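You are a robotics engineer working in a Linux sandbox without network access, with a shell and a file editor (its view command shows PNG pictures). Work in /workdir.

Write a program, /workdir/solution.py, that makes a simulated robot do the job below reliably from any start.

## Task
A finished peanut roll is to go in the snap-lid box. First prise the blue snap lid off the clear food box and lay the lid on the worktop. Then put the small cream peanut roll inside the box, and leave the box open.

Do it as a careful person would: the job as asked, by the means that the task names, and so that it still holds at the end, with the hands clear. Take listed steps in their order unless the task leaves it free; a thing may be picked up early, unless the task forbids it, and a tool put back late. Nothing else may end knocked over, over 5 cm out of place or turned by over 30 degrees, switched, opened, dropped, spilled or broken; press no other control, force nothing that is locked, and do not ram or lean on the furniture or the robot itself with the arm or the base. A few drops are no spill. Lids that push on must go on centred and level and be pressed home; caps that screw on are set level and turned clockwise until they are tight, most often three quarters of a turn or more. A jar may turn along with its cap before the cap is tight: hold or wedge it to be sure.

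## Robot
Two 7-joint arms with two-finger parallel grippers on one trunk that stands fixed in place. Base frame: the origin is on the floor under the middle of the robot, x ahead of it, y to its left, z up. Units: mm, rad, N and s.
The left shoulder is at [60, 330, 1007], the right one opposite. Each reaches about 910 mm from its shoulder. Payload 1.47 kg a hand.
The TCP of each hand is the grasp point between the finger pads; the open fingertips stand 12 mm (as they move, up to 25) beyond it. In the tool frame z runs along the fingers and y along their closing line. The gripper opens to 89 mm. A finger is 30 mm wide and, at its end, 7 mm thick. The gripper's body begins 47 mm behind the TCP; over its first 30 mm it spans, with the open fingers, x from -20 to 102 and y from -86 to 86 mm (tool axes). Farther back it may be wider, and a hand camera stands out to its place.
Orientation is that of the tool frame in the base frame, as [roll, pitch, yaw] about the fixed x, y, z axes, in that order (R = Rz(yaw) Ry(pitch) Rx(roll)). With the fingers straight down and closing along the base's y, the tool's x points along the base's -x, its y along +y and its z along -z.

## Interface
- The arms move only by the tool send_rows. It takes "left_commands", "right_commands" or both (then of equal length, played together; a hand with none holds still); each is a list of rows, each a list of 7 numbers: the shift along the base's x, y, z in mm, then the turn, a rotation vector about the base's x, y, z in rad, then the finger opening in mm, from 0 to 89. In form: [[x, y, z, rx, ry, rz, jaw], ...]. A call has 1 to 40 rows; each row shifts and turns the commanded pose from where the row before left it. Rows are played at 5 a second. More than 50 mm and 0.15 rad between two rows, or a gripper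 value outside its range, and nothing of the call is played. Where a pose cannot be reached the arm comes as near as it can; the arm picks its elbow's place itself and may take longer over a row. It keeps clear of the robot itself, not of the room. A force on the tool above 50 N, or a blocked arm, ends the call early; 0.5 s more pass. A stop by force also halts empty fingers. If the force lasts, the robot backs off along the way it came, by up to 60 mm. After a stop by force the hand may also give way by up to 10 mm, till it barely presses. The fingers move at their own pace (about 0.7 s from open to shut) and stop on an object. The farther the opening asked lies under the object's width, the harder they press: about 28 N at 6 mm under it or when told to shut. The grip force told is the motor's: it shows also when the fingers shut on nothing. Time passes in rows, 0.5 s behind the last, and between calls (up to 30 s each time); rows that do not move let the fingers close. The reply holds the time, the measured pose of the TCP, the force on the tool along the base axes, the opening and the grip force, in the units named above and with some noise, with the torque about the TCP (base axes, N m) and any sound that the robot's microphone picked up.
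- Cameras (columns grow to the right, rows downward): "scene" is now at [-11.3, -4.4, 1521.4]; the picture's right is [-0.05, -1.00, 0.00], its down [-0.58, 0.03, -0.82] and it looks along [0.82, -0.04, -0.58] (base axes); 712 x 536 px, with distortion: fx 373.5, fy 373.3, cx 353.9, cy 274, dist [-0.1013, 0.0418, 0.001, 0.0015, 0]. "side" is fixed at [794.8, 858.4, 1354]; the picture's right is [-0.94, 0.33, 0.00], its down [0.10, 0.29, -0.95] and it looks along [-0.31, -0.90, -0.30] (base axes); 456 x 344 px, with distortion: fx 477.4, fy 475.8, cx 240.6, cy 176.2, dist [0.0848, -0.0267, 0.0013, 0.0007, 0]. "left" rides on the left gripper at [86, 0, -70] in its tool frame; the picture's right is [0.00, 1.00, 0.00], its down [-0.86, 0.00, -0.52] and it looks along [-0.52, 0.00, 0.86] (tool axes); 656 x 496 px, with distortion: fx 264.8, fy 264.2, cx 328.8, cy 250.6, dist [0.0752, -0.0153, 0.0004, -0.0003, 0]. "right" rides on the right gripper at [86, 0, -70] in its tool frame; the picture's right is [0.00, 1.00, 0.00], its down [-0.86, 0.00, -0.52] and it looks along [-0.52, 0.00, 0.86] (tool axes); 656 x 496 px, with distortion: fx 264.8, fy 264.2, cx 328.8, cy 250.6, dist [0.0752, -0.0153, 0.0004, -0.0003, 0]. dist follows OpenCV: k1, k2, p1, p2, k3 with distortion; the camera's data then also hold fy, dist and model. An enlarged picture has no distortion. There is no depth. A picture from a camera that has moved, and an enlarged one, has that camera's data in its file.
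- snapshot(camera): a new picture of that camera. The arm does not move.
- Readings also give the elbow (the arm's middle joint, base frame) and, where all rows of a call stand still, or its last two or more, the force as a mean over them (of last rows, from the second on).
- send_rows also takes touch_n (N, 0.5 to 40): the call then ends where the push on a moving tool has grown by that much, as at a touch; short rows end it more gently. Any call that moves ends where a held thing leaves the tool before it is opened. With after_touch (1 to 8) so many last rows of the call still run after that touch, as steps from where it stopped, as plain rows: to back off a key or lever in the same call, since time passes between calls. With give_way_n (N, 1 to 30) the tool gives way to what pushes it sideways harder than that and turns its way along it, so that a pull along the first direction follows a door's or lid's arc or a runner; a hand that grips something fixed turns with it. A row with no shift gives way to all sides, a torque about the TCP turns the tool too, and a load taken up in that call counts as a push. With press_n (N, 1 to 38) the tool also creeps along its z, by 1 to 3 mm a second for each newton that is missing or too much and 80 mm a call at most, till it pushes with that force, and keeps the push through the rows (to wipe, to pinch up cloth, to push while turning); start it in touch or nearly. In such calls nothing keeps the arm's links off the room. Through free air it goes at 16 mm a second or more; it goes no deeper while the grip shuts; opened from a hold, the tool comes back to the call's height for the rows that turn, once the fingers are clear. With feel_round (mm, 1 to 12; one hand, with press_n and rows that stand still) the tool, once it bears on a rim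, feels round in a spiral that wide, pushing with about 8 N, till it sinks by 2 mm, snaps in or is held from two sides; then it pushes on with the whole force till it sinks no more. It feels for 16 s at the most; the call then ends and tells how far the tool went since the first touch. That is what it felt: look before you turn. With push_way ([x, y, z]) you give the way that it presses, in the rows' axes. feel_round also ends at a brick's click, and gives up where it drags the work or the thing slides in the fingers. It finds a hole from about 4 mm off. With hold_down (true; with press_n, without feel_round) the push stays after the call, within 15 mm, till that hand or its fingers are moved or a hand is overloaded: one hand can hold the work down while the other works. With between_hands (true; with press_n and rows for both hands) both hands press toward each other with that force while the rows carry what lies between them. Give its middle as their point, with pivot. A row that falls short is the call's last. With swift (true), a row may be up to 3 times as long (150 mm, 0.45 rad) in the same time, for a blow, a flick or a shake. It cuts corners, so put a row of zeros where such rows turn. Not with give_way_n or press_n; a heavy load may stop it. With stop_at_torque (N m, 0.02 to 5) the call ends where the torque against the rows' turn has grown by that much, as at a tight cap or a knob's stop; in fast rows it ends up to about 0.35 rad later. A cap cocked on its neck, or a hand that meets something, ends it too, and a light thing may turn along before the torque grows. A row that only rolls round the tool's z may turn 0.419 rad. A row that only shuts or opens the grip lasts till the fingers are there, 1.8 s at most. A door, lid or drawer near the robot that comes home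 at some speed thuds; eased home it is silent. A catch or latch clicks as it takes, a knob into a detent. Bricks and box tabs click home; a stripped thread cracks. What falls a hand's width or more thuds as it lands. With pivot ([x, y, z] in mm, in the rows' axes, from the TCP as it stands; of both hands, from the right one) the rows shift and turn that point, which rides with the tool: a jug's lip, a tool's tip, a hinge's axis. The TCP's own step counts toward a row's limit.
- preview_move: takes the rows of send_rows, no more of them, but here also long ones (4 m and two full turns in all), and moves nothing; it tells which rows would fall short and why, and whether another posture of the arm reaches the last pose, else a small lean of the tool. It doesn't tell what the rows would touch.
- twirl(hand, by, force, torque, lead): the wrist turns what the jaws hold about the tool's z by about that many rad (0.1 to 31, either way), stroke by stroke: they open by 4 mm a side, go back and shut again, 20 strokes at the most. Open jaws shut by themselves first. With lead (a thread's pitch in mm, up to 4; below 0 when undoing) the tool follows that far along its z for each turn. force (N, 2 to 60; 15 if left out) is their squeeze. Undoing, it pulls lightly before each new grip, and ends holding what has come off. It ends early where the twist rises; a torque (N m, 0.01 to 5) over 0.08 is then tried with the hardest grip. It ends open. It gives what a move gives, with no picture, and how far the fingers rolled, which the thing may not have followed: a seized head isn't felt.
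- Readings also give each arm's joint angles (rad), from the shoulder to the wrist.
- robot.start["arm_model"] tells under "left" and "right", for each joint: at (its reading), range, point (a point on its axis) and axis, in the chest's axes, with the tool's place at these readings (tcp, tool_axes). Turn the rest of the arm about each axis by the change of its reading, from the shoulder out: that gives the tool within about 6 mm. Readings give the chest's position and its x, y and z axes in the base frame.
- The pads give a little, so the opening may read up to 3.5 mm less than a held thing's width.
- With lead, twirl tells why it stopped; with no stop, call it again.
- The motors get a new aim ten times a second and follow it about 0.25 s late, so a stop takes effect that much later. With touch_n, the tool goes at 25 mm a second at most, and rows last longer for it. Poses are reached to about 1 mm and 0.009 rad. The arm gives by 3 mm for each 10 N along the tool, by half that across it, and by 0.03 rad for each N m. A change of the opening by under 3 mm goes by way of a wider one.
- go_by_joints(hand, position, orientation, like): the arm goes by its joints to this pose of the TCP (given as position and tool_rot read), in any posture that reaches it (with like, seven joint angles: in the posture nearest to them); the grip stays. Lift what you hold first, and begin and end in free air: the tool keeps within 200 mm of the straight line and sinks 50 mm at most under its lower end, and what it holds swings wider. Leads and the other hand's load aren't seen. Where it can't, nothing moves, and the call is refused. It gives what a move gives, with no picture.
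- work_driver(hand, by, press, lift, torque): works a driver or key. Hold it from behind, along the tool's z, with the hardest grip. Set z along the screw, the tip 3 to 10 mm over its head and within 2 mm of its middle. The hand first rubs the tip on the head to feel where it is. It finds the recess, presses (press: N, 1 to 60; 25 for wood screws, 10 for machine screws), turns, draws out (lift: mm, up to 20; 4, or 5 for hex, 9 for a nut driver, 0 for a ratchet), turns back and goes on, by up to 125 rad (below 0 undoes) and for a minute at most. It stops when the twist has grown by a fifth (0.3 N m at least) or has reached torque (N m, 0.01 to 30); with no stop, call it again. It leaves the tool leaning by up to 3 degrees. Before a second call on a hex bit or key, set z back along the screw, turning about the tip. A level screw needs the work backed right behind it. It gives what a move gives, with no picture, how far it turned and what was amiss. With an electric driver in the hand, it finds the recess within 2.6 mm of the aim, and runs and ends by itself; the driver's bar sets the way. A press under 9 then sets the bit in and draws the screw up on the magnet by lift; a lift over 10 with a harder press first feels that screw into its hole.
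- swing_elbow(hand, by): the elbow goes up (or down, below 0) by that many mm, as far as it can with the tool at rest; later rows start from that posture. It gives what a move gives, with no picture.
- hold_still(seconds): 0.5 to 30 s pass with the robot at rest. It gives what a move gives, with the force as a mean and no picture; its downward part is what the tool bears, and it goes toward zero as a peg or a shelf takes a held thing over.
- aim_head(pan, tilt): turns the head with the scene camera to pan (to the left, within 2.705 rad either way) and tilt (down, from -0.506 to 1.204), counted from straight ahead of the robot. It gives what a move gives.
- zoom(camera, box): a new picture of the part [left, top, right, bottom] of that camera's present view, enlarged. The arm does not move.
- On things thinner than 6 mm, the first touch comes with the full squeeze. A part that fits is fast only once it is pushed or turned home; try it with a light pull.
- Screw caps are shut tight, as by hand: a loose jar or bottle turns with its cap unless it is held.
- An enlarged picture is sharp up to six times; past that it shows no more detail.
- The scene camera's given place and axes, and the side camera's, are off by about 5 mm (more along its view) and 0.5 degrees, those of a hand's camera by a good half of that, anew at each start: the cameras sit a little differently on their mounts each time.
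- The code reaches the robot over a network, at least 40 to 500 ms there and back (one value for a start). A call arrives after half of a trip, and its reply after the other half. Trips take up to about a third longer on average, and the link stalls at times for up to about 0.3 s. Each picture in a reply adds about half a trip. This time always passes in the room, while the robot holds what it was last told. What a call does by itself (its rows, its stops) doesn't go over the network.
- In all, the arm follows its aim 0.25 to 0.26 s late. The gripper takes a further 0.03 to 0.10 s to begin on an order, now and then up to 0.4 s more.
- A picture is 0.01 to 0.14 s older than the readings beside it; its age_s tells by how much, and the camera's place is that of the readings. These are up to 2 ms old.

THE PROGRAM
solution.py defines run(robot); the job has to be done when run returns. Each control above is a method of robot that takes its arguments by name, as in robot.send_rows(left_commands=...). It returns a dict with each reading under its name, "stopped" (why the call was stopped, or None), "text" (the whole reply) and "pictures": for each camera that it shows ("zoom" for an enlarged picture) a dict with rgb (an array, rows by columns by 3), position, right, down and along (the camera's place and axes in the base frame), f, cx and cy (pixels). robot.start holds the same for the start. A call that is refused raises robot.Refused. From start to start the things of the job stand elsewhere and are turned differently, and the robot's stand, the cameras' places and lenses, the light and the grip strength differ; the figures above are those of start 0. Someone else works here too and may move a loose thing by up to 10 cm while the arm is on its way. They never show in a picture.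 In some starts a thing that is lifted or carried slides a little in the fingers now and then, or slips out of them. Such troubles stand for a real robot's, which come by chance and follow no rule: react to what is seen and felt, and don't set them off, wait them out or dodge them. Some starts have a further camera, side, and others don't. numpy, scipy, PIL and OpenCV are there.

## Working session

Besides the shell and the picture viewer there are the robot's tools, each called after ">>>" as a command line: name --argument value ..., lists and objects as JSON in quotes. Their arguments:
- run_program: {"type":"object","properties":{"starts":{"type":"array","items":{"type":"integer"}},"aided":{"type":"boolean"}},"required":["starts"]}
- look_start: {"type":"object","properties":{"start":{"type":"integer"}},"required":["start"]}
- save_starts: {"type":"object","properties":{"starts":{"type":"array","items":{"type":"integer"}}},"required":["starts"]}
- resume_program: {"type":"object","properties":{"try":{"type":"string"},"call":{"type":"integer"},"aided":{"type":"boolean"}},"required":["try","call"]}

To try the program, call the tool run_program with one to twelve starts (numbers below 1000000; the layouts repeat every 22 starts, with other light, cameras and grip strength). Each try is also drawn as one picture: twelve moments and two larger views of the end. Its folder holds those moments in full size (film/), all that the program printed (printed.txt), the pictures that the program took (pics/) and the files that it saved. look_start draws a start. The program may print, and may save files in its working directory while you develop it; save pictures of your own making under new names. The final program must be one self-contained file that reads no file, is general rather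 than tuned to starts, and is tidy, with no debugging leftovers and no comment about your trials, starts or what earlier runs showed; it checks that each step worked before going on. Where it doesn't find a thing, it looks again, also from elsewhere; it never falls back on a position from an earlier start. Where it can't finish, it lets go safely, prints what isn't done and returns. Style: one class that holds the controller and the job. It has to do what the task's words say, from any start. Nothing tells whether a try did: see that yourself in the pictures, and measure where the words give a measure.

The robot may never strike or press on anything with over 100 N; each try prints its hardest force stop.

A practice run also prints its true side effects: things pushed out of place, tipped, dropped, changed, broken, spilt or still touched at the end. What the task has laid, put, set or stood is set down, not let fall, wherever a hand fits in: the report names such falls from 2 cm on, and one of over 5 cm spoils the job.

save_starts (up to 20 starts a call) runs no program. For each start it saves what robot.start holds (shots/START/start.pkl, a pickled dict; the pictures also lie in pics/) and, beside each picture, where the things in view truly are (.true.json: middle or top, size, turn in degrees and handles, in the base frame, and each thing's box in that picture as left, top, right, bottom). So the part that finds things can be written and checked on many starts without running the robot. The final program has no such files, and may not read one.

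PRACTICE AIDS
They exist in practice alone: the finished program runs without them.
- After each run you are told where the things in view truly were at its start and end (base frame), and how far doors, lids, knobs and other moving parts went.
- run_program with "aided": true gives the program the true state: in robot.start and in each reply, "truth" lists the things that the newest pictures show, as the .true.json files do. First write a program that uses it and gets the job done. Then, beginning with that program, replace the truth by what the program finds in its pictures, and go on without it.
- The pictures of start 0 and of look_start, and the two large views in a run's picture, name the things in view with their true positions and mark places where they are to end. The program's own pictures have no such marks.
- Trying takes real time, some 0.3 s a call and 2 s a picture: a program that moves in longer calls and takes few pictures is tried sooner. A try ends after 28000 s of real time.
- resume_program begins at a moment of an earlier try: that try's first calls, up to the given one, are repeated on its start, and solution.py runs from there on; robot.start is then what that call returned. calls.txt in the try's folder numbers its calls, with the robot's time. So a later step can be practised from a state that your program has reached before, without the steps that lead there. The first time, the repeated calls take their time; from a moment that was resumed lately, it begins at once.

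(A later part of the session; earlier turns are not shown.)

```bash
cd /workdir && wc -l dev/src.py && cat dev/src.py | sed -n 1,420p
```

```text
1021 dev/src.py
"""Prise the snap lid off the food box, lay it on the worktop and put the peanut roll in the box.

One hand holds the box while the other hooks its shut fingers under the lid's skirt and lifts
until the lid pops. The lid is wider than a gripper opens, so both hands carry it between them.
The roll is fragile and is gripped with a few newtons only. Lengths are in mm, forces in N.
"""
import itertools
import math
import re

import cv2
import numpy as np
from scipy.optimize import least_squares
from scipy.spatial.transform import Rotation

HANDS = ('left', 'right')
SIDE = {'left': 1, 'right': -1}
UP = np.array([0.0, 0.0, 1.0])
OPEN = 89.0

# Outlines are (half length, half width, corner radius); heights count from the worktop.
BOX_RIM, BOX_FOOT, BOX_HEIGHT = (81, 45, 23), (72, 36, 18), 61
BOX_FLOOR = 4
BOX_WALL = 40                                   # half width just under the lid's skirt
LID_SKIRT, LID_TOP, LID_HEIGHT = (85, 49, 26), (80, 44, 21), 17
TAB_DROP, TAB_HALF_WIDTH = 9, 25                # the tabs at the lid's ends, on which it stands
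SKIRT_ON_BOX, SKIRT_ON_WORKTOP = 52, 9.5        # height of the skirt's lower edge
ROLL_LENGTH, ROLL_WIDTH, ROLL_HEIGHT = 37, 12, 9

# Points of the shut fingers in the tool frame: the edge that prises and the edge that carries.
HOOK = np.array([15.0, 0.0, 24.0])
HEEL = np.array([-15.0, 0.0, 24.0])

# Arm postures (joint angles) and the arm's build.
POSTURE_ABOVE = [0.4, -0.2, -0.1, 2.0, 0.1, 1.0, 1.7]
POSTURE_HOLD = [0.8, 0.5, -0.2, 2.6, 0.6, -1.1, 0.1]
POSTURE_PRISE = [0.5, 0.4, -0.2, 1.8, 1.5, 1.2, -2.1]
ARM_LENGTH, WRIST_BACK, WRIST_OFFSET = 635, 247, 76

# The part of the room that is searched, and two rounds of poses from which the hands look at it:
# x, y, azimuth and tilt for the left hand, mirrored for the right.
AREA_LOW, AREA_HIGH = np.array([340, -500]), np.array([900, 500])
ROUNDS = (((500, 300, 115, 10), (560, 230, 90, 20), (520, 120, 65, -5)),
          ((600, 130, 105, -5), (640, 260, 70, 10), (560, 350, 90, 15)))


def turn(axis, degrees):
    return Rotation.from_euler(axis, degrees, degrees=True).as_matrix()


def wrap(degrees, period=360):
    return (degrees + period / 2) % period - period / 2


def place(pose, point):
    """A point given in the frame of a thing at pose (x, y, yaw), in base coordinates."""
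    return turn('z', pose[2]) @ np.array(point, float) + [pose[0], pose[1], 0]


def outline(shape, height):
    """Points round a rounded rectangle, and the directions of their outward normals."""
    length, width, radius = shape
    corners = np.array([(1, 1), (-1, 1), (-1, -1), (1, -1)]) * (length - radius, width - radius)
    centres, angles = [], []
    for k in range(4):
        count = (5, 11)[k % 2]
        centres += list(np.linspace(corners[k - 1], corners[k], count)) + [corners[k]] * 5
        angles += [90 * k] * count + list(90 * k + np.arange(15, 90, 15))
    angles = np.radians(angles)
    points = np.array(centres) + radius * np.column_stack([np.cos(angles), np.sin(angles)])
    return np.column_stack([points, np.full(len(points), float(height))]), angles


def outside(points, pose, shape):
    """How far points lie outside a rounded rectangle at pose, seen from above (inside: below 0)."""
    length, width, radius = shape
    local = (np.asarray(points)[..., :2] - pose[:2]) @ turn('z', pose[2])[:2, :2]
    beyond = np.abs(local) - (length - radius, width - radius)
    return (np.linalg.norm(np.maximum(beyond, 0), axis=-1)
            + np.minimum(beyond.max(axis=-1), 0) - radius)


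def narrowest(points):
    """The pose (x, y, yaw), length and width of the narrowest rectangle round points."""
    yaw = min(range(-90, 90), key=lambda angle: np.ptp(points @ turn('z', angle)[:2, 1]))
    axes = turn('z', yaw)[:2, :2]
    local = points @ axes
    return np.append(axes @ (local.min(axis=0) + local.max(axis=0)) / 2, yaw), *np.ptp(local, axis=0)


def tip_reach(opening):
    """How far the fingertips stand beyond the TCP."""
    return math.sqrt(52 ** 2 - (opening / 2 - 10) ** 2) - 27


def hand_parts(opening):
    """The gripper as convex parts, each a cloud of points in the tool frame."""
    tip, half = tip_reach(opening), opening / 2
    knuckle = min(52 + half, 87)
    finger = [[(15, y, z) for y in (half, half + 7) for z in (tip, tip - 42)],
              [(9, y, z) for y in (half + 7, half + 15) for z in (tip - 10, tip - 44)],
              [(19, half + 3, tip - 39), (19, half + 17, tip - 39), (10, knuckle, tip - 62),
               (10, knuckle, tip - 76), (19, 6, -55), (19, 40, -80)]]
    parts = [[(x * flip, y * side, z) for x, y, z in part for flip in (1, -1)]
             for part in finger for side in (1, -1)]
    body = [(x * flip, y, z) for x, y, z in ((22, 46, -47), (38, 53, -75), (38, 50, -150))
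            for flip in (1, -1)]
    camera = [(x, 17, z) for x, z in ((73, -77), (97, -63), (110, -85), (38, -130), (38, -110))]
    block = [(x, 18, z) for x in (-30, -62) for z in (-79, -119)]
    parts += [[(x, y * side, z) for x, y, z in part for side in (1, -1)]
              for part in (body, camera, block)]
    share = np.linspace(0, 1, 6)[:, None, None]
    clouds = []
    for corners in map(np.array, parts):
        a, b = np.triu_indices(len(corners), 1)
        clouds.append((corners[a] * share + corners[b] * (1 - share)).reshape(-1, 3))
    return clouds


def pointing_down(azimuth, tilt=0, side_tilt=0):
    """Tool axes with the fingers down and the camera standing out toward azimuth.

    tilt swings the fingertips toward the camera's side, side_tilt along the closing line.
    """
    return turn('z', azimuth) @ turn('y', -tilt) @ turn('x', 180 + side_tilt)


def project(view, points):
    """Pixel columns and rows of points, and which of them lie ahead of the camera."""
    local = (points - view['position']) @ np.array([view['right'], view['down'], view['along']]).T
    depth = np.maximum(local[..., 2], 1e-3)
    x, y = local[..., 0] / depth, local[..., 1] / depth
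    r = np.minimum(x * x + y * y, 3.5)
    k1, k2, p1, p2, k3 = view.get('dist', np.zeros(5))
    gain = 1 + k1 * r + k2 * r ** 2 + k3 * r ** 3
    u = x * gain + 2 * p1 * x * y + p2 * (r + 2 * x * x)
    v = y * gain + p1 * (r + 2 * y * y) + 2 * p2 * x * y
    return (view['cx'] + view['f'] * u, view['cy'] + view.get('fy', view['f']) * v,
            (local[..., 2] > 5) & (r < 3.5))


def sample(view, image, points):
    """The image's values at a 2-D array of points, and which of them the camera really sees."""
    u, v, ahead = project(view, points)
    u, v = (np.where(ahead, c, -9).astype(np.float32) for c in (u, v))
    seen = cv2.remap(view['clear'], u, v, cv2.INTER_NEAREST) > 0
    return cv2.remap(image, u, v, cv2.INTER_LINEAR), seen


def level_grid(low, high, cell, height):
    x, y = np.meshgrid(np.arange(low[0], high[0], cell), np.arange(low[1], high[1], cell),
                       indexing='ij')
    return np.dstack([x, y, np.full(x.shape, float(height))])


def disc(diameter):
    size = int(diameter) // 2 * 2 + 1
    return cv2.getStructuringElement(cv2.MORPH_ELLIPSE, (size, size))


class RollBoxer:
    """The controller and the job. A step that cannot be finished raises RuntimeError."""

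    def __init__(self, robot):
        self.robot = robot
        self.reading = robot.start
        self.aim = {hand: self.pose(hand) for hand in HANDS}
        self.jaw = dict.fromkeys(HANDS, OPEN)
        self.travel_height = min(self.aim[hand][0][2] for hand in HANDS) - 15
        self.shoulder = {hand: np.add(robot.start['arm_model'][hand]['point'][0],
                                      robot.start['chest position']) for hand in HANDS}
        self.mount = {hand: np.zeros(6) for hand in HANDS}    # shift and turn of each hand camera
        self.top = None                 # the worktop's height
        self.free = None                # map of the bare worktop
        self.box = None                 # (x, y, yaw)
        self.lid = None                 # (x, y, yaw, height of the skirt's lower edge)
        self.roll = None                # (x, y, yaw)
        self.roll_was_taken = False
        self.carrying = ()              # the hands that bear something
        self.to_do = ['prise the lid off', 'lay the lid on the worktop', 'put the roll in the box']

    # ---------------------------------------------------------------- seeing

    def look(self, camera, at=None, half=45):
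        """A new view; with at, an enlarged one of what lies within half of that point."""
        view = self.prepare(self.robot.snapshot(camera=camera)['pictures'][camera], camera)
        if at is None:
            return view
        u, v, _ = project(view, np.asarray(at))
        rows, columns = view['clear'].shape
        wide = min(half * view['f'] / np.linalg.norm(at - view['position']), columns / 3) * 4 / 3
        u, v = np.clip(u, wide, columns - wide), np.clip(v, wide * 0.75, rows - wide * 0.75)
        box = [int(c) for c in (u - wide, v - wide * 0.75, u + wide, v + wide * 0.75)]
        return self.prepare(self.robot.zoom(camera=camera, box=box)['pictures']['zoom'], camera)

    def prepare(self, picture, camera):
        """A picture as a view: with its camera's true place, and a mask of what no gripper hides."""
        view = dict(picture, rgb=picture['rgb'].astype(np.float32), camera=camera)
        if camera in HANDS:
            view['tool'] = self.pose(camera)[1]
            self.remount(view)
        hidden = np.zeros(view['rgb'].shape[:2], np.uint8)
        for hand in HANDS:
            position, axes = self.pose(hand)
            for part in hand_parts(min(self.reading[hand + '_gripper_width'], OPEN)):
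                u, v, ahead = project(view, part @ axes.T + position)
                if ahead.sum() > 2:
                    pixels = np.column_stack([u, v])[ahead].astype(np.int32)
                    cv2.fillConvexPoly(hidden, cv2.convexHull(pixels), 1)
        hidden[[0, -1]] = hidden[:, [0, -1]] = 1
        view['clear'] = 1 - cv2.dilate(hidden, disc(7))
        grey = np.log(view['rgb'].mean(axis=2) + 10)
        view['grain'] = np.clip(cv2.GaussianBlur(grey, (0, 0), 1.0)
                                - cv2.GaussianBlur(grey, (0, 0), 4.0), -0.15, 0.15)
        return view

    def remount(self, view):
        """Correct a hand camera's given place and axes by what is known of its mount."""
        shift, twist = self.mount[view['camera']].reshape(2, 3) @ view['tool'].T
        view['position'] = view['position'] + shift
        for axis in ('right', 'down', 'along'):
            view[axis] = Rotation.from_rotvec(twist).apply(np.array(view[axis], float))

    @staticmethod
    def agreement(views, grid, window):
        """Best local correlation of one camera's views on a level grid: high on a surface there."""
        def mean(image):
            return cv2.blur(image, (window, window))

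        flat = [(view['camera'], *sample(view, view['grain'], grid)) for view in views]
        best = np.zeros(grid.shape[:2], np.float32)
        for (one, a, seen_a), (other, b, seen_b) in itertools.combinations(flat, 2):
            if one == other:
                seen = mean((seen_a & seen_b).astype(np.float32)) > 0.99
                power = (mean(a * a) + 1e-4) * (mean(b * b) + 1e-4)
                best = np.maximum(best, seen * mean(a * b) / np.sqrt(power))
        return best

    def calibrate(self, views):
        """Find the worktop's height and the cameras' mounts, so that all views of its pattern meet."""
        top = max(self.travel_height + np.arange(-450, -120, 5), key=lambda height: (
            self.agreement(views, level_grid(AREA_LOW, AREA_HIGH, 4, height), 7) ** 4).sum())
        grid = level_grid(AREA_LOW, AREA_HIGH, 1, top)
        flat = [sample(view, view['grain'], grid) for view in views]
        patch, reach = 20, 36
        owners, spots = [], []
        for i, j in itertools.combinations(range(len(views)), 2):
            seen = flat[i][1] & flat[j][1]
            for r, c in itertools.product(*[range(reach, size - reach, 30) for size in seen.shape]):
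                around = np.s_[r - reach:r + reach + 1, c - reach:c + reach + 1]
                if seen[around].all():
                    pattern = flat[i][0][r - patch:r + patch + 1, c - patch:c + patch + 1]
                    _, likeness, _, (dc, dr) = cv2.minMaxLoc(
                        cv2.matchTemplate(flat[j][0][around], pattern, cv2.TM_CCOEFF_NORMED))
                    if likeness > 0.7:
                        owners.append((i, j))
                        spots.append((grid[r, c], grid[r + dr + patch - reach, c + dc + patch - reach]))
        if len(spots) < 60:
            return
        eyes, tools, hands = (np.array(values)[np.array(owners)] for values in zip(
            *[(view['position'], view['tool'], HANDS.index(view['camera'])) for view in views]))
        rays = np.array(spots) - eyes
        usual = np.tile([4, 4, 4, 0.006, 0.006, 0.006], 2)

        def misfit(unknown):
            mounts = (unknown[1:] * usual).reshape(2, 2, 3)[hands] @ tools.swapaxes(-1, -2)
            eye, ray = eyes + mounts[:, :, 0], rays + np.cross(mounts[:, :, 1], rays)
            hit = eye + ray * (top + unknown[0] - eye[..., 2:]) / ray[..., 2:]
            return np.concatenate([(hit[:, 0, :2] - hit[:, 1, :2]).ravel(), unknown[1:]])

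        found = least_squares(misfit, np.zeros(13), loss='cauchy').x
        self.top = top + found[0]
        self.mount = dict(zip(HANDS, (found[1:] * usual).reshape(2, 6)))
        for view in views:
            self.remount(view)

    def map_worktop(self, views):
        """Map where the bare worktop shows, in cells of 2 mm."""
        agreed = self.agreement(views, level_grid(AREA_LOW, AREA_HIGH, 2, self.top), 11) > 0.6
        bare = cv2.morphologyEx(agreed.astype(np.uint8), cv2.MORPH_OPEN, disc(15))
        self.free = cv2.morphologyEx(bare, cv2.MORPH_CLOSE, disc(9))

    def is_free(self, points):
        """Which points lie over the bare worktop."""
        cells = np.round((points[..., :2] - AREA_LOW) / 2).astype(int)
        inside = np.clip(cells, 0, np.array(self.free.shape) - 1)
        return (self.free[inside[..., 0], inside[..., 1]] > 0) & (cells == inside).all(axis=-1)

    def front_edge(self):
        """The x at which the worktop begins."""
        share = self.free.mean(axis=1)
        return AREA_LOW[0] + 2 * np.argmax(share > share.max() / 2)

    def contrast(self, views, key, rings, poses, band):
        """For each pose (x, y, yaw, height), the step in a feature across the thing's silhouette."""
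        points = np.array([ring[0] for ring in rings])
        yaw = np.radians(poses[:, 2])[:, None]
        normal = np.exp(1j * (rings[0][1] + yaw))
        flat = ((points[..., 0] + 1j * points[..., 1]) * np.exp(1j * yaw)[:, None]
                + (poses[:, 0] + 1j * poses[:, 1])[:, None, None])
        heights = self.top + points[..., 2] + poses[:, 3, None, None]
        level = heights.mean()
        total, count = 0, 0
        for view in views:
            x, y, z = view['position']
            cast = (flat - complex(x, y)) * (z - level) / (z - heights) + complex(x, y)
            outermost = (cast * normal.conj()[:, None]).real.argmax(axis=1)
            edge = np.take_along_axis(cast, outermost[:, None], axis=1)[:, 0]
            (inner, seen_inner), (outer, seen_outer) = (
                sample(view, view[key], np.dstack([p.real, p.imag, np.full(p.shape, level)]))
                for p in (edge - band * normal, edge + band * normal))
            seen = seen_inner & seen_outer
            total = total + ((inner - outer) * seen).sum(axis=1)
            count = count + seen.sum(axis=1)
        return total / (count + 10)

    def fit(self, views, key, rings, guess, spread, heights):
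        """The pose near guess (x, y) whose silhouette fits best, and how well (0 to 1)."""
        shifts = np.arange(-spread, spread + 1, 8)
        poses = np.array(list(itertools.product(guess[0] + shifts, guess[1] + shifts,
                                                range(-90, 90, 10), heights)), float)
        scores = np.concatenate([self.contrast(views, key, rings, part, 7)
                                 for part in np.array_split(poses, len(poses) // 4000 + 1)])
        pose = poses[scores.argmax()]
        steps = np.array(list(itertools.product(*[(-1, 0, 1)] * 3,
                                                (-2, 0, 2) if len(heights) > 1 else (0,))))
        for size, band in ((4, 5), (2, 3), (1, 2), (0.5, 1.5)):
            for _ in range(4):
                poses = pose + size * steps
                pose = poses[self.contrast(views, key, rings, poses, band).argmax()]
        pose[2] = wrap(pose[2], 180)
        return pose, self.contrast(views, key, rings, pose[None], 3)[0]

    def find_lid(self, views, heights):
        """The lid's pose (x, y, yaw, height) from its blue silhouette, or None."""
        grid = level_grid(AREA_LOW, AREA_HIGH, 4, self.top + np.mean(heights) + 12)
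        votes = np.zeros(grid.shape[:2], np.uint8)
        for view in views:
            blue = view['rgb'] @ np.array([-0.5, -0.5, 1], np.float32)
            vivid = (blue > 0.25 * view['rgb'][..., 2]) & (blue > 20)
            full = np.percentile(blue[vivid], 70) if vivid.sum() > 300 else 255
            view['blue'] = np.clip((blue / full - 0.3) / 0.3, 0, 1).astype(np.float32)
            values, seen = sample(view, view['blue'], grid)
            votes |= seen & (values > 0.9)
        _, _, stats, centres = cv2.connectedComponentsWithStats(
            cv2.morphologyEx(votes, cv2.MORPH_OPEN, disc(5)))
        skirt = outline(LID_SKIRT, 0)
        skirt[0][np.abs(skirt[0][:, 1]) < TAB_HALF_WIDTH, 2] = -TAB_DROP
        rings = [skirt, outline(LID_SKIRT, 11), outline(LID_TOP, LID_HEIGHT)]
        fits = [self.fit(views, 'blue', rings, AREA_LOW + 4 * centre[::-1], 48, heights)
                for centre, area in zip(centres[1:], stats[1:, cv2.CC_STAT_AREA]) if area > 200]
        pose, quality = max(fits, key=lambda found: found[1], default=(None, 0))
        return pose if quality > 0.55 else None

    def find_box(self, views):
        """The open box's pose (x, y, yaw) near its last one, or None: its walls veil the dark specks."""
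        if self.box is None:
            return None
        centre = place(self.box, (0, 0, self.top))
        around = level_grid(self.box[:2] - 170, self.box[:2] + 170, 4, self.top)
        for view in views:
            size = 9 * view['f'] / np.linalg.norm(centre - view['position'])
            darkest = cv2.morphologyEx(view['rgb'].min(axis=2), cv2.MORPH_OPEN, disc(size))
            values, seen = sample(view, darkest, around)
            seen &= self.is_free(around)
            ratio = darkest / (np.median(values[seen]) + 1 if seen.any() else 255)
            view['veil'] = np.clip((ratio - 1.05) / 0.5, 0, 1).astype(np.float32)
        rings = [outline(BOX_FOOT, 1), outline(BOX_RIM, BOX_HEIGHT - 1)]
        for spread in (8, 120):
            pose, quality = self.fit(views, 'veil', rings, self.box, spread, (0,))
            if quality > 0.3:
                return pose[:3]
        return None

    def pale_spots(self, views):
        """Places on the worktop where two views show something pale and narrow, likeliest first."""
        grid = level_grid(AREA_LOW, AREA_HIGH, 1, self.top + ROLL_HEIGHT / 2)
        free = self.is_free(grid)
        layers = []
        for view in views:
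            colours, seen = sample(view, view['rgb'], grid)
            ground = colours[seen & free]
            tone = colours / (ground.mean(axis=0) + 1 if len(ground) else 255)
            layers.append(seen * (tone[..., 1] - 3 * np.maximum(tone[..., 2] - 1.05 * tone[..., 1], 0)))
        pale = cv2.morphologyEx(np.sort(layers, axis=0)[-2].astype(np.float32), cv2.MORPH_OPEN, disc(5))
        score = cv2.GaussianBlur(cv2.morphologyEx(pale, cv2.MORPH_TOPHAT, np.ones((21, 21))), (0, 0), 4)
        score *= np.minimum(cv2.blur(free.astype(np.float32), (91, 91)) / 0.4, 1)
        spots = []
        while len(spots) < 6 and score.max() > 0.4:
            spots.append(grid[np.unravel_index(score.argmax(), score.shape)])
            score[np.linalg.norm(grid - spots[-1], axis=2) < 30] = 0
        return spots

    def measure_roll(self, view, centre, half):
        """The roll's pose (x, y, yaw) in an enlarged view round centre, or None."""
        cell = 0.4
        grid = level_grid(centre[:2] - half, centre[:2] + half, cell, centre[2])
        colours, seen = sample(view, cv2.GaussianBlur(view['rgb'], (0, 0), 1.0), grid)
        ground = colours[seen & (colours[..., 2] < 1.3 * colours[..., 0])]
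        if len(ground) < 1000:
            return None
        red, green, blue = np.moveaxis(colours / (np.median(ground, axis=0) + 1), 2, 0)
        best, found = 0, None
        for layer, level in itertools.product((green, green - 5 * np.maximum(blue - 0.95 * green, 0)),
                                              np.arange(1.15, 3.5, 0.1)):
            bright = (seen & (layer > level)).astype(np.uint8)
            for contour in cv2.findContours(cv2.morphologyEx(bright, cv2.MORPH_OPEN, disc(3)),
                                            cv2.RETR_LIST, cv2.CHAIN_APPROX_SIMPLE)[0]:
                hull = cv2.convexHull(contour)
                area = cv2.contourArea(hull)
                if not 190 < area * cell ** 2 < 560 or cv2.contourArea(contour) < 0.8 * area:
                    continue
                pose, length, width = narrowest(grid[hull[:, 0, 1], hull[:, 0, 0], :2])
                if abs(length - ROLL_LENGTH) > 8 or abs(width - ROLL_WIDTH - 1) > 5:
                    continue
                mask = cv2.fillConvexPoly(np.zeros_like(bright), hull, 1)
                body, ring = mask > 0, cv2.dilate(mask, disc(6 / cell)) > mask
                contrast = np.median(green[body]) / np.percentile(green[ring], 50)
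                body &= colours.max(axis=2) <= max(245, np.percentile(colours.max(axis=2)[body], 20))
                tint = np.median(2 * green[body] / (red[body] + blue[body]))
```

```bash
cd /workdir && sed -n 420,1021p dev/src.py
```

```text
                tint = np.median(2 * green[body] / (red[body] + blue[body]))
                quality = contrast * cv2.contourArea(contour) / area
                if contrast > 1.35 and tint > 1.02 and quality > best:
                    best, found = quality, pose
        return found

    def look_for_roll(self, hand, spot, half=45):
        """The roll's pose, if an enlarged view from this hand shows it within half of spot."""
        centre = np.array([spot[0], spot[1], self.floor(spot) + ROLL_HEIGHT / 2])
        return self.measure_roll(self.look(hand, centre, half), centre, half)

    def inspect(self, spot, half, back):
        """Take a hand high over a spot, that far back from it, and look there for the roll."""
        hand, other = HANDS if spot[1] > 0 else HANDS[::-1]
        self.make_way(other)
        self.jaw[hand] = OPEN
        eye = np.array([np.clip(spot[0] - back, 400, 640), np.clip(spot[1] - SIDE[hand] * 35, -330, 330),
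                        self.travel_height])
        self.swivel(hand, eye, pointing_down(SIDE[hand] * 90, 15))
        return self.look_for_roll(hand, spot, half)

    def find_roll(self, views, back):
        """The roll's pose on the worktop, in the box or on the lid, or None."""
        places = [(spot, 45) for spot in self.pale_spots(views)]
        if self.roll_was_taken:
            places = [(self.box, 85), *places[:3], (self.lid, 85), *places[3:]]
        for spot, half in places:
            roll = self.inspect(spot, half, back)
            if roll is not None:
                return roll
        return None

    def survey(self, stations):
        """Look from above with both hand cameras, and map the worktop; returns the views."""
        self.jaw = dict.fromkeys(HANDS, OPEN)
        views = []
        for x, y, azimuth, tilt in stations:
            goals = {hand: (np.array([x, SIDE[hand] * y, self.travel_height]),
                            pointing_down(SIDE[hand] * azimuth, tilt)) for hand in HANDS}
            for hand in HANDS:
                if abs(self.wrist_roll(hand, *goals[hand]) - self.wrist_roll(hand, *self.aim[hand])) > 120:
                    self.make_way(hand)
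            self.move(goals, rest=1)
            views += [self.look(hand) for hand in HANDS]
        if self.top is None:
            self.calibrate(views)
        if self.top is not None:
            self.map_worktop(views)
        return views

    def take_stock(self, roll_too):
        """Find the lid and the box, and the roll if asked; where one isn't seen, look from elsewhere."""
        missing, self.roll = 'worktop', None
        for stations, back in zip(ROUNDS, (30, 110)):
            views = self.survey(stations)
            if self.top is None:
                continue
            lid = self.find_lid(views, (SKIRT_ON_WORKTOP, SKIRT_ON_BOX))
            if lid is None:
                missing = 'lid'
                continue
            self.lid = lid
            box = lid[:3].copy() if self.lid_on_box() else self.find_box(views)
            if box is None:
                missing = 'box'
                continue
            self.box, missing = box, None
            if roll_too:
                self.roll = self.find_roll(views, back)
            if self.roll is not None or not roll_too:
                break
        if missing:
            raise RuntimeError(f'cannot see the {missing}')

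    def lid_on_box(self):
        return self.lid[3] > SKIRT_ON_BOX - 15

    # ---------------------------------------------------------------- moving

    def pose(self, hand):
        return (np.array(self.reading[hand + '_position'], float),
                Rotation.from_euler('xyz', self.reading[hand + '_tool_rot']).as_matrix())

    def move(self, goals, step=40, rest=0, **options):
        """Move hands straight to {hand: (position, axes)}; returns why it stopped, or None."""
        goals = {hand: (np.array(position, float), axes) for hand, (position, axes) in goals.items()}
        ways = {hand: np.concatenate([position - self.aim[hand][0],
                                      Rotation.from_matrix(axes @ self.aim[hand][1].T).as_rotvec()])
                for hand, (position, axes) in goals.items()}
        count = max(max(np.linalg.norm(way[:3]) / step, np.linalg.norm(way[3:]) / 0.12)
                    for way in ways.values())
        count = min(max(math.ceil(count), 1), 40 - rest)
        rows = {hand + '_commands': [[*map(float, way / count), float(self.jaw[hand])]] * count
                + [[0.0] * 6 + [float(self.jaw[hand])]] * rest for hand, way in ways.items()}
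        self.reading = self.robot.send_rows(**rows, **options)
        stopped = self.reading['stopped']
        for hand, (position, axes) in goals.items():
            true_position, true_axes = self.pose(hand)
            if Rotation.from_matrix(true_axes @ axes.T).magnitude() > 0.04:
                axes = true_axes
            if stopped or 'press_n' in options:
                position = true_position
            elif np.linalg.norm(true_position - position) > 8:
                position, stopped = true_position, f'the {hand} hand fell short'
            self.aim[hand] = (position, axes)
        return stopped

    def shift(self, ways, **options):
        """Shift hands by {hand: way} without turning them."""
        return self.move({hand: (self.aim[hand][0] + way, self.aim[hand][1])
                          for hand, way in ways.items()}, **options)

    def settle(self, goals):
        """Take out what the hands lack of their goals."""
        for _ in range(3):
            lack = {hand: goal[0] - self.pose(hand)[0] for hand, goal in goals.items()}
            if max(np.linalg.norm(way) for way in lack.values()) < 1.5:
                return
            self.shift({hand: 0.7 * way for hand, way in lack.items()}, rest=1)

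    def grip(self, hand, opening):
        """Set the fingers; returns their width and force."""
        self.jaw[hand] = opening
        self.shift({hand: np.zeros(3)}, rest=3)
        return self.reading[hand + '_gripper_width'], self.reading[hand + '_finger_force']

    def swing(self, hand, position, axes, posture):
        """Go by the joints to a pose in free air, in the given posture of the arm."""
        self.reading = self.robot.go_by_joints(
            hand=hand, position=[float(c) for c in position], like=posture,
            orientation=[float(c) for c in Rotation.from_matrix(axes).as_euler('xyz')])
        self.aim[hand] = (np.array(position, float), axes)
        if self.reading['stopped']:
            self.aim[hand] = self.pose(hand)
            raise RuntimeError(f'the {hand} arm was stopped on its way')

    def wrist_roll(self, hand, position, axes):
        """Where the camera stands out, in degrees from straight away from the shoulder."""
        x, y, _ = position - self.shoulder[hand]
        return wrap(math.degrees(math.atan2(axes[1, 0], axes[0, 0]) - math.atan2(y, x)))

    def swivel(self, hand, position, axes):
        """Move a hand that points down, turning it the way round that its wrist allows."""
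        start, start_axes = self.aim[hand]
        angle = self.wrist_roll(hand, position, axes) - self.wrist_roll(hand, start, start_axes)
        halfway = ((start + position) / 2, turn('z', angle / 2) @ start_axes)
        return (abs(angle) > 120 and self.move({hand: halfway})) or self.move({hand: (position, axes)}, rest=1)

    def rise(self, *hands, height=150):
        """Lift hands straight up till their TCPs are at least that high over the worktop."""
        self.shift({hand: UP * max(self.top + height - self.aim[hand][0][2], 0) for hand in hands})

    def stand_by(self, hand):
        """Take a hand to its own side, high up, with its camera outward."""
        self.swing(hand, [470, SIDE[hand] * 290, self.travel_height],
                   pointing_down(SIDE[hand] * 90), POSTURE_ABOVE)

    def make_way(self, hand):
        """Take a hand that points down to its own side, high up."""
        self.swivel(hand, np.array([470, SIDE[hand] * 330, self.travel_height]),
                    pointing_down(SIDE[hand] * 90))

    def reaches(self, hand, position, axes):
        """Whether the wrist lies within the arm's length at this pose of the TCP."""
        way = position - WRIST_BACK * axes[:, 2] - self.shoulder[hand]
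        along = way @ axes[:, 2]
        across = np.linalg.norm(way - along * axes[:, 2]) - WRIST_OFFSET
        return math.hypot(along, across) < ARM_LENGTH

    # ---------------------------------------------------------------- prising the lid

    def approach_lid(self, hands, goals_at):
        """Go to the poses that goals_at gives for the lid, and follow the lid till it stays put."""
        for _ in range(4):
            self.move(goals_at(self.lid), rest=1)
            lid = self.find_lid([self.look(hand) for hand in hands], (self.lid[3],))
            if lid is None:
                return False
            moved = np.linalg.norm(lid[:2] - self.lid[:2]) + abs(wrap(lid[2] - self.lid[2], 180))
            self.lid = lid
            if moved < 6:
                return True
        return False

    def hold_box(self, hand):
        """Grip the box's near end from the front, under the lid's skirt."""
        def grasp(lid, back=0, up=0):
            overhangs = place(lid, (-145, 0, 0))[0] < self.front_edge() - 12
            pitch, distance = (17, 57) if overhangs else (27, 63)
            return {hand: (place(lid, (-distance - back, 0, self.top + 23 + up)),
                           pointing_down(lid[2], 90 - pitch))}

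        self.jaw[hand] = OPEN
        self.swing(hand, *grasp(self.lid, 110, 130)[hand], POSTURE_HOLD)
        if not self.approach_lid([hand], lambda lid: grasp(lid, 75, 80)):
            return False
        if self.move(grasp(self.lid, 65), step=10, touch_n=4):
            return False
        if not self.approach_lid([hand], lambda lid: grasp(lid, 65)):
            return False
        self.move(grasp(self.lid, 45))
        self.settle(grasp(self.lid, 45))
        if self.shift({hand: turn('z', self.lid[2])[:, 0] * 45}, step=5, touch_n=4):
            return False
        width, force = self.grip(hand, 0)
        return abs(width - 2 * BOX_WALL) < 7 and force > 8

    def back_off(self, hand):
        """Draw a hand that lies low back from the box, opening it if it holds, and lift it."""
        if self.reading[hand + '_gripper_width'] > 10:
            self.grip(hand, OPEN)
        self.shift({hand: -70 * self.aim[hand][1][:, 2] * [1, 1, 0] + 10 * UP}, step=15)
        self.rise(hand)

    def prise(self, hand):
        """Hook the shut fingers under the skirt of the held box's lid, and lift till it pops."""
        def hook(lid, gap, height):
            axes = pointing_down(lid[2] - SIDE[hand] * 90, 65)
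            return {hand: (place(lid, (-20, SIDE[hand] * gap, self.top + height)) - axes @ HOOK, axes)}

        def hook_height():
            position, axes = self.pose(hand)
            return (position + axes @ HOOK)[2] - self.top

        self.jaw[hand] = 0
        self.swing(hand, *hook(self.lid, 130, 160)[hand], POSTURE_PRISE)
        self.grip(hand, 0)
        if not self.approach_lid([hand], lambda lid: hook(lid, 75, 100)):
            return False
        outward = turn('z', self.lid[2])[:, 1] * SIDE[hand]
        popped = False
        under = hook(self.lid, BOX_WALL + 22, SKIRT_ON_BOX - 11)
        if not self.move(under, step=10, touch_n=4):
            self.settle(under)
            if self.shift({hand: -21 * outward}, step=3, touch_n=2):
                self.shift({hand: 1.5 * outward})
            for _ in range(30):
                stopped = self.shift({hand: 0.8 * UP})
                popped = bool(re.search(r'heard:.*pop', self.reading['text']))
                if popped or stopped or hook_height() > SKIRT_ON_BOX + 4:
                    break
        self.shift({hand: 30 * outward}, step=5)
        self.rise(hand)
        return popped

    def open_box(self):
        for _ in range(4):
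            self.take_stock(roll_too=False)
            self.lid[3] = SKIRT_ON_BOX
            holder, priser = HANDS if self.lid[1] > 100 else HANDS[::-1]
            self.move({hand: ([470, SIDE[hand] * 290, self.travel_height], self.aim[hand][1])
                       for hand in HANDS})
            popped = False
            if self.hold_box(holder):
                popped = self.prise(priser)
                self.stand_by(priser)
            self.back_off(holder)
            self.stand_by(holder)
            if popped:
                return
        raise RuntimeError('the lid does not come loose')

    # ---------------------------------------------------------------- laying the lid down

    def beside_lid(self, lid, gap=0, up=0):
        """Poses of both hands with their shut fingers that far from the lid's long sides."""
        goals = {}
        for hand in HANDS:
            axes = turn('z', lid[2]) @ turn('y', -20) @ pointing_down(SIDE[hand] * 90, -10)
            point = (0, SIDE[hand] * (LID_SKIRT[1] + gap), self.top + lid[3] + 7 + up)
            goals[hand] = (place(lid, point) - axes @ HEEL, axes)
        return goals

    def lid_spot(self):
        """The best pose for the lid: on bare worktop, clear of box and roll, in reach of both hands."""
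        under_lid = level_grid((-100, -65), (101, 66), 10, 0).reshape(-1, 3)
        under_hands = level_grid((-60, -190), (41, 191), 20, 0).reshape(-1, 3)
        across = turn('z', self.box[2])
        choices = []
        for dx, dy, side in itertools.product(range(-120, 161, 10), range(180, 421, 10), (1, -1)):
            spot = np.array([*place(self.box, (dx, side * dy, 0))[:2], self.box[2], SKIRT_ON_WORKTOP])
            centre = place(spot, (0, 0, 0))
            cover = self.is_free(under_lid @ across.T + centre).mean()
            if cover < 0.9 or centre[0] - 105 < self.front_edge():
                continue
            points = under_hands @ across.T + centre
            room = self.is_free(points) | (outside(points, self.box, BOX_RIM) < 40)
            cost = abs(dy - 235) * 0.3 + abs(dx) * 0.3 + 1500 * (1 - cover) + 400 * (1 - room.mean())
            if self.roll is not None:
                gap = min(outside(self.roll, spot, LID_SKIRT), outside(self.roll, spot, (10, 80, 5)))
                way = np.linspace(self.roll[:2], self.box[:2], 20)
                cost += 6 * max(70 - gap, 0) + 25 * (outside(way, spot, LID_SKIRT).min() < 20)
                if gap < 40:
                    continue
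            choices.append((cost, spot))
        for _, spot in sorted(choices, key=lambda choice: choice[0]):
            if all(self.reaches(hand, *goal) for up in (0, 70)
                   for hand, goal in self.beside_lid(spot, 15, up).items()):
                return spot
        raise RuntimeError('there is no room for the lid')

    def bear(self, way, **options):
        """Shift both hands while they press what lies between them."""
        pivot = (self.pose('left')[0] - self.pose('right')[0]) / 2
< truncated lines 305-310 >
...      left, right = (position + axes @ HEEL for position, axes in map(self.pose, HANDS))
        return (left + right) / 2, np.linalg.norm(left - right)

    def lid_is_held(self):
        return abs(self.heels()[1] - 2 * LID_SKIRT[1]) < 9

    def set_lid_down(self):
        """Lower the lid till the worktop takes it, and draw the hands away."""
        if self.carrying and self.lid_is_held():
            drop = self.heels()[0][2] - (self.top + SKIRT_ON_WORKTOP + 7)
            if not self.bear(-UP * (drop - 10), step=8, touch_n=4):
                self.bear(-UP * 16, step=2, touch_n=2)
        across = (self.aim['left'][0] - self.aim['right'][0]) * [1, 1, 0]
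        self.shift({hand: SIDE[hand] * 14 * across / np.linalg.norm(across) + UP for hand in HANDS},
                   step=4)
        self.carrying = ()
        self.rise(*HANDS)

    def carry_lid(self):
        """Take the loose lid between both hands and set it down on the worktop."""
        self.jaw = dict.fromkeys(HANDS, 0)
        on_box = self.lid_on_box()
        self.move(self.beside_lid(self.lid, 40, 130))
        if not self.approach_lid(HANDS, lambda lid: self.beside_lid(lid, 22, 40)):
            return self.rise(*HANDS)
        if on_box:
            self.box = self.lid[:3].copy()
        spot = self.lid_spot()
        if self.move(self.beside_lid(self.lid, 14), step=8, touch_n=3):
            return self.rise(*HANDS)
        self.settle(self.beside_lid(self.lid, 14))
        across = turn('z', self.lid[2])[:, 1]
        self.shift({hand: -SIDE[hand] * 20 * across for hand in HANDS}, step=2, touch_n=2)
        self.bear(np.zeros(3), rest=4)
        if self.lid_is_held():
            self.carrying = HANDS
            way = np.append(spot[:2] - self.lid[:2], 0)
            aside = across * np.sign(way @ across) * 110 * on_box
            for leg in (UP * (SKIRT_ON_BOX + 23 - self.lid[3]), aside, way - aside):
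                if self.bear(leg, step=12) or not self.lid_is_held():
                    break
        return self.set_lid_down()

    def lay_lid(self):
        self.take_stock(roll_too=True)
        for _ in range(4):
            self.carry_lid()
            self.take_stock(roll_too=True)
            if self.lid[3] < SKIRT_ON_WORKTOP + 8:
                return
        raise RuntimeError('the lid does not lie on the worktop')

    # ---------------------------------------------------------------- putting the roll in

    def clearance(self, points):
        """The least distance of points from the open box's walls and from the laid lid."""
        height = points[:, 2] - self.top
        share = np.clip(height / BOX_HEIGHT, 0, 1)
        from_rim = outside(points, self.box, BOX_RIM)
        within = -(from_rim + 5) * share - (outside(points, self.box, BOX_FOOT) + 2) * (1 - share)
        from_box = np.max([from_rim, within, height - BOX_HEIGHT], axis=0)
        from_lid = np.maximum(outside(points, self.lid, LID_SKIRT), height - self.lid[3] - LID_HEIGHT)
        return min(from_box.min(), from_lid.min())

    def floor(self, point):
        """The height of what a thing at this point would lie on: the box, the lid or the worktop."""
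        if outside(point, self.lid, LID_SKIRT) < 0:
            return self.top + self.lid[3] + LID_HEIGHT - 4
        if outside(point, self.box, BOX_FOOT) < 0:
            return self.top + BOX_FLOOR
        return self.top

    def grasp_pose(self, roll, angle, tilt, side_tilt, opening):
        """The pose with the fingertips down round the roll, the camera at angle to its axis."""
        axes = pointing_down(roll[2] + angle, tilt, side_tilt)
        position = place(roll, (0, 0, 0)) - axes @ (-tilt / 4, 0, tip_reach(opening) - ROLL_HEIGHT / 2)
        position[2] = self.floor(roll) - (np.vstack(hand_parts(opening)[:2]) @ axes[2]).min()
        return position, axes

    def choose_grasp(self, roll):
        """The best (cost, hand, the roll's width between the fingers, angles for grasp_pose)."""
        delivers = {hand: self.box_pose(hand, ROLL_WIDTH) is not None for hand in HANDS}
        choices = []
        for angle in (0, 90, 180, 270):
            width = ROLL_LENGTH if angle % 180 else ROLL_WIDTH
            cloud = np.vstack(hand_parts(width + 16))
            side_tilts = (0,) if angle % 180 else (0, 6, -6, 12, -12)
            for tilt, side_tilt in itertools.product(range(-24, 25, 8), side_tilts):
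                position, axes = self.grasp_pose(roll, angle, tilt, side_tilt, width + 16)
                points = cloud @ axes.T + position
                known = (self.is_free(points) | (points[:, 0] < self.front_edge() + 40)
                         | (outside(points, self.box, BOX_RIM) < 40)
                         | (outside(points, self.lid, LID_SKIRT) < 30))
                cost = (abs(tilt) + 2 * abs(side_tilt) + 70 * (width > ROLL_WIDTH)
                        + 15 * max(9 - self.clearance(points), 0) + 200 * (1 - known.mean()))
                for hand in HANDS:
                    wrist = self.wrist_roll(hand, position, axes)
                    if abs(wrist) < 145 and all(self.reaches(hand, position + UP * up, axes)
                                                for up in (0, 85)):
                        awkward = 0.03 * abs(wrist - SIDE[hand] * 60) - 0.02 * SIDE[hand] * roll[1]
                        choices.append((cost + awkward + 70 * (not delivers[hand]),
                                        hand, width, (angle, tilt, side_tilt)))
        return min(choices, default=None)

    def pinch(self, hand, width):
        """Shut the fingers, a little closer each time, till they bear lightly on the roll."""
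        enough = 2.0 if width == ROLL_WIDTH else 0.8
        for opening in np.arange(width - 0.5, width - 5, -0.4):
            self.grip(hand, opening + 4)
            if self.grip(hand, opening)[1] > enough:
                return True
        return False

    def roll_is_held(self, hand):
        if self.reading[hand + '_finger_force'] < 0.35:
            self.reading = self.robot.hold_still(seconds=0.5)
        return self.reading[hand + '_finger_force'] >= 0.35

    def pick_roll(self):
        """Take the roll up; returns the hand that holds it, or None."""
        choice = self.choose_grasp(self.roll)
        if choice is None:
            raise RuntimeError('the roll is out of reach')
        _, hand, width, angles = choice
        self.make_way(HANDS[1 - HANDS.index(hand)])
        self.jaw[hand] = opening = width + 16
        position, axes = self.grasp_pose(self.roll, *angles, opening)
        self.swivel(hand, position + UP * 170, axes)
        for up in (80, 45):
            if self.move({hand: (position + UP * up, axes)}, step=10, rest=1, touch_n=4):
                return None
            roll = self.look_for_roll(hand, self.roll)
            if roll is not None:
                if np.linalg.norm(roll[:2] - self.roll[:2]) > 12:
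                    return None
                roll[2] = self.roll[2] + wrap(roll[2] - self.roll[2], 180)
                self.roll = roll
                position, axes = self.grasp_pose(roll, *angles, opening)
        if roll is None and self.look_for_roll(hand, self.roll, 30) is None:
            return None
        self.move({hand: (position + UP * 16, axes)}, step=10)
        self.settle({hand: (position + UP * 16, axes)})
        touched = self.shift({hand: -20 * UP}, step=1.5, touch_n=2)
        if self.pose(hand)[0][2] > position[2] + 4.5:
            return None
        sinks = 8 * abs(math.sin(math.radians(angles[2])))
        self.jaw[hand] = width + 6
        self.shift({hand: UP * ((1.2 if touched else 0) - sinks)})
        if self.pinch(hand, width):
            self.carrying, self.roll_was_taken = (hand,), True
            if not self.shift({hand: 15 * UP}, step=5, rest=1) and self.roll_is_held(hand):
                return hand
            self.lower_roll(hand, -UP, self.pose(hand)[0][2] - position[2] - 1)
        self.grip(hand, opening)
        return None

    def lower_roll(self, hand, way, distance):
        """Lower the roll that far along way, or till it touches; let it go and draw back."""
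        start = self.aim[hand][0]
        if distance < 15 or not self.shift({hand: way * (distance - 12)}, step=8, touch_n=3):
            if self.shift({hand: way * min(distance, 12)}, step=1.5, touch_n=2):
                self.shift({hand: -1.5 * way})
        self.grip(hand, self.jaw[hand] + 9)
        self.carrying = ()
        self.move({hand: (start, self.aim[hand][1])}, step=10)

    def box_pose(self, hand, width):
        """The best pose of a hand with its fingertips just over the box's floor, or None."""
        tip = np.array([0, 0, tip_reach(width)])
        roll = [tip + (x, 0, -3) for x in (-ROLL_LENGTH / 2 - 3, ROLL_LENGTH / 2 + 3)]
        cloud = np.vstack(hand_parts(width + 8) + roll)
        choices = []
        for angle, tilt, side_tilt, crossing in itertools.product(
                (90, -90), range(-21, 22, 7), range(-12, 13, 6), (30, 45, 60)):
            axes = pointing_down(self.box[2] + angle, tilt, side_tilt)
            position = place(self.box, (0, 0, 0)) + axes[:, 2] * crossing - axes @ tip
            position[2] = self.top + BOX_FLOOR + 1 - (cloud @ axes[2]).min()
            wrist = self.wrist_roll(hand, position, axes)
            if abs(wrist) < 150 and all(self.reaches(hand, position - back * axes[:, 2], axes)
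                                        for back in (0, 85)):
                room = self.clearance(cloud @ axes.T + position)
                swivel = abs(wrist - self.wrist_roll(hand, *self.aim[hand]))
                cost = abs(tilt) + 1.5 * abs(side_tilt) - 4 * min(room, 12) + 0.05 * swivel
                if room > 5:
                    choices.append((cost, position, axes))
        return min(choices, key=lambda choice: choice[0])[1:] if choices else None

    def put_in_box(self, hand):
        """Carry the roll low to the box, lift it over the rim and set it down inside."""
        position, axes = self.aim[hand]
        cloud = np.vstack(hand_parts(ROLL_WIDTH)) @ axes.T + position
        way = place(self.box, (0, 0, position[2])) - position
        share = 0
        while share < 0.9 and self.clearance(cloud + (share + 0.05) * way) > 18 and all(
                self.reaches(hand, position + (share + 0.05) * way + UP * up, axes) for up in (0, 70)):
            share += 0.05
        for leg in (share * way, UP * (self.top + BOX_HEIGHT + 18 - cloud[:, 2].min())):
            if self.shift({hand: leg}, step=15) or not self.roll_is_held(hand):
                return False
        for _ in range(4):
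            goal = self.box_pose(hand, ROLL_WIDTH)
            if goal is None:
                return False
            position, axes = goal
            depth = (BOX_HEIGHT + 14) / -axes[2, 2]
            above = position - depth * axes[:, 2]
            if self.swivel(hand, above, axes) or not self.roll_is_held(hand):
                return False
            box = self.find_box([self.look(hand)])
            if box is None:
                return False
            change = box - self.box
            if np.linalg.norm(change[:2]) < 6 and abs(wrap(change[2], 180)) < 6:
                self.settle({hand: (above + np.append(change[:2] / 2, 0), axes)})
                self.lower_roll(hand, axes[:, 2], depth)
                return True
            self.box = box
        return False

    def set_roll_aside(self, hand):
        """Set the roll down on bare worktop, where it is better placed for a new grip."""
        if not self.roll_is_held(hand):
            self.carrying = ()
            return
        position, axes = self.aim[hand]
        cloud = np.vstack(hand_parts(self.jaw[hand] + 9)) @ axes.T
        low = self.top + 1.5 - cloud[:, 2].min()
        patch = level_grid((-35, -35), (36, 36), 10, 0).reshape(-1, 3)
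        spots = [spot for spot in level_grid(AREA_LOW, AREA_HIGH, 15, low).reshape(-1, 3)
                 if self.is_free(spot + patch).all() and outside(spot, self.box, BOX_RIM) > 85
                 and outside(spot, self.lid, LID_SKIRT) > 50 and self.reaches(hand, spot, axes)
                 and spot[0] > self.front_edge() + 50]
        middle = place(self.box, (-50, 0, low))
        spot = min(spots, default=np.append(position[:2], low),
                   key=lambda spot: np.linalg.norm(spot - position) + 1.5 * np.linalg.norm(spot - middle))
        level = np.append(spot[:2], position[2])
        if min(self.clearance(cloud + point) for point in np.linspace(position, level, 30)) < 4:
            level[2] = max(level[2], low + BOX_HEIGHT + 12)
            self.move({hand: (np.append(position[:2], level[2]), axes)}, step=15)
        self.move({hand: (level, axes)}, step=15)
        self.lower_roll(hand, -UP, self.aim[hand][0][2] - low)

    def roll_in_box(self):
        return self.roll is not None and outside(self.roll, self.box, BOX_FOOT) < 0

    def box_roll(self):
        for _ in range(8):
            if self.roll is None:
                raise RuntimeError('cannot see the roll')
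            hand = self.pick_roll()
            if hand and not (self.jaw[hand] < ROLL_WIDTH and self.put_in_box(hand)):
                self.set_roll_aside(hand)
            self.rise(*HANDS, height=200)
            self.take_stock(roll_too=True)
            if self.roll_in_box():
                return
        raise RuntimeError('the roll does not stay in the fingers')

    # ---------------------------------------------------------------- the job

    def let_go(self):
        """Set down whatever is carried, open the hands and lift them clear."""
        try:
            if self.carrying == HANDS:
                self.set_lid_down()
            elif self.carrying:
                self.lower_roll(self.carrying[0], -UP, self.pose(self.carrying[0])[0][2] - self.top)
            if self.top is not None:
                for hand in HANDS:
                    if self.aim[hand][1][2, 2] > -0.6 and self.aim[hand][0][2] < self.top + 70:
                        self.back_off(hand)
                self.rise(*HANDS, height=self.travel_height - self.top)
        except self.robot.Refused as refusal:
            print(f'The hands could not be drawn back ({refusal}).')

    def run(self):
        try:
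            self.move({hand: ([400, SIDE[hand] * 240, self.travel_height], self.aim[hand][1])
                       for hand in HANDS})
            for hand in HANDS:
                self.stand_by(hand)
            for step in (self.open_box, self.lay_lid, self.box_roll):
                step()
                self.to_do.pop(0)
        except (RuntimeError, self.robot.Refused) as trouble:
            print(f'Not done: {", ".join(self.to_do)} ({trouble}).')
            self.let_go()
        else:
            print('Done: the lid lies on the worktop and the roll is in the open box.')


def run(robot):
    RollBoxer(robot).run()
```

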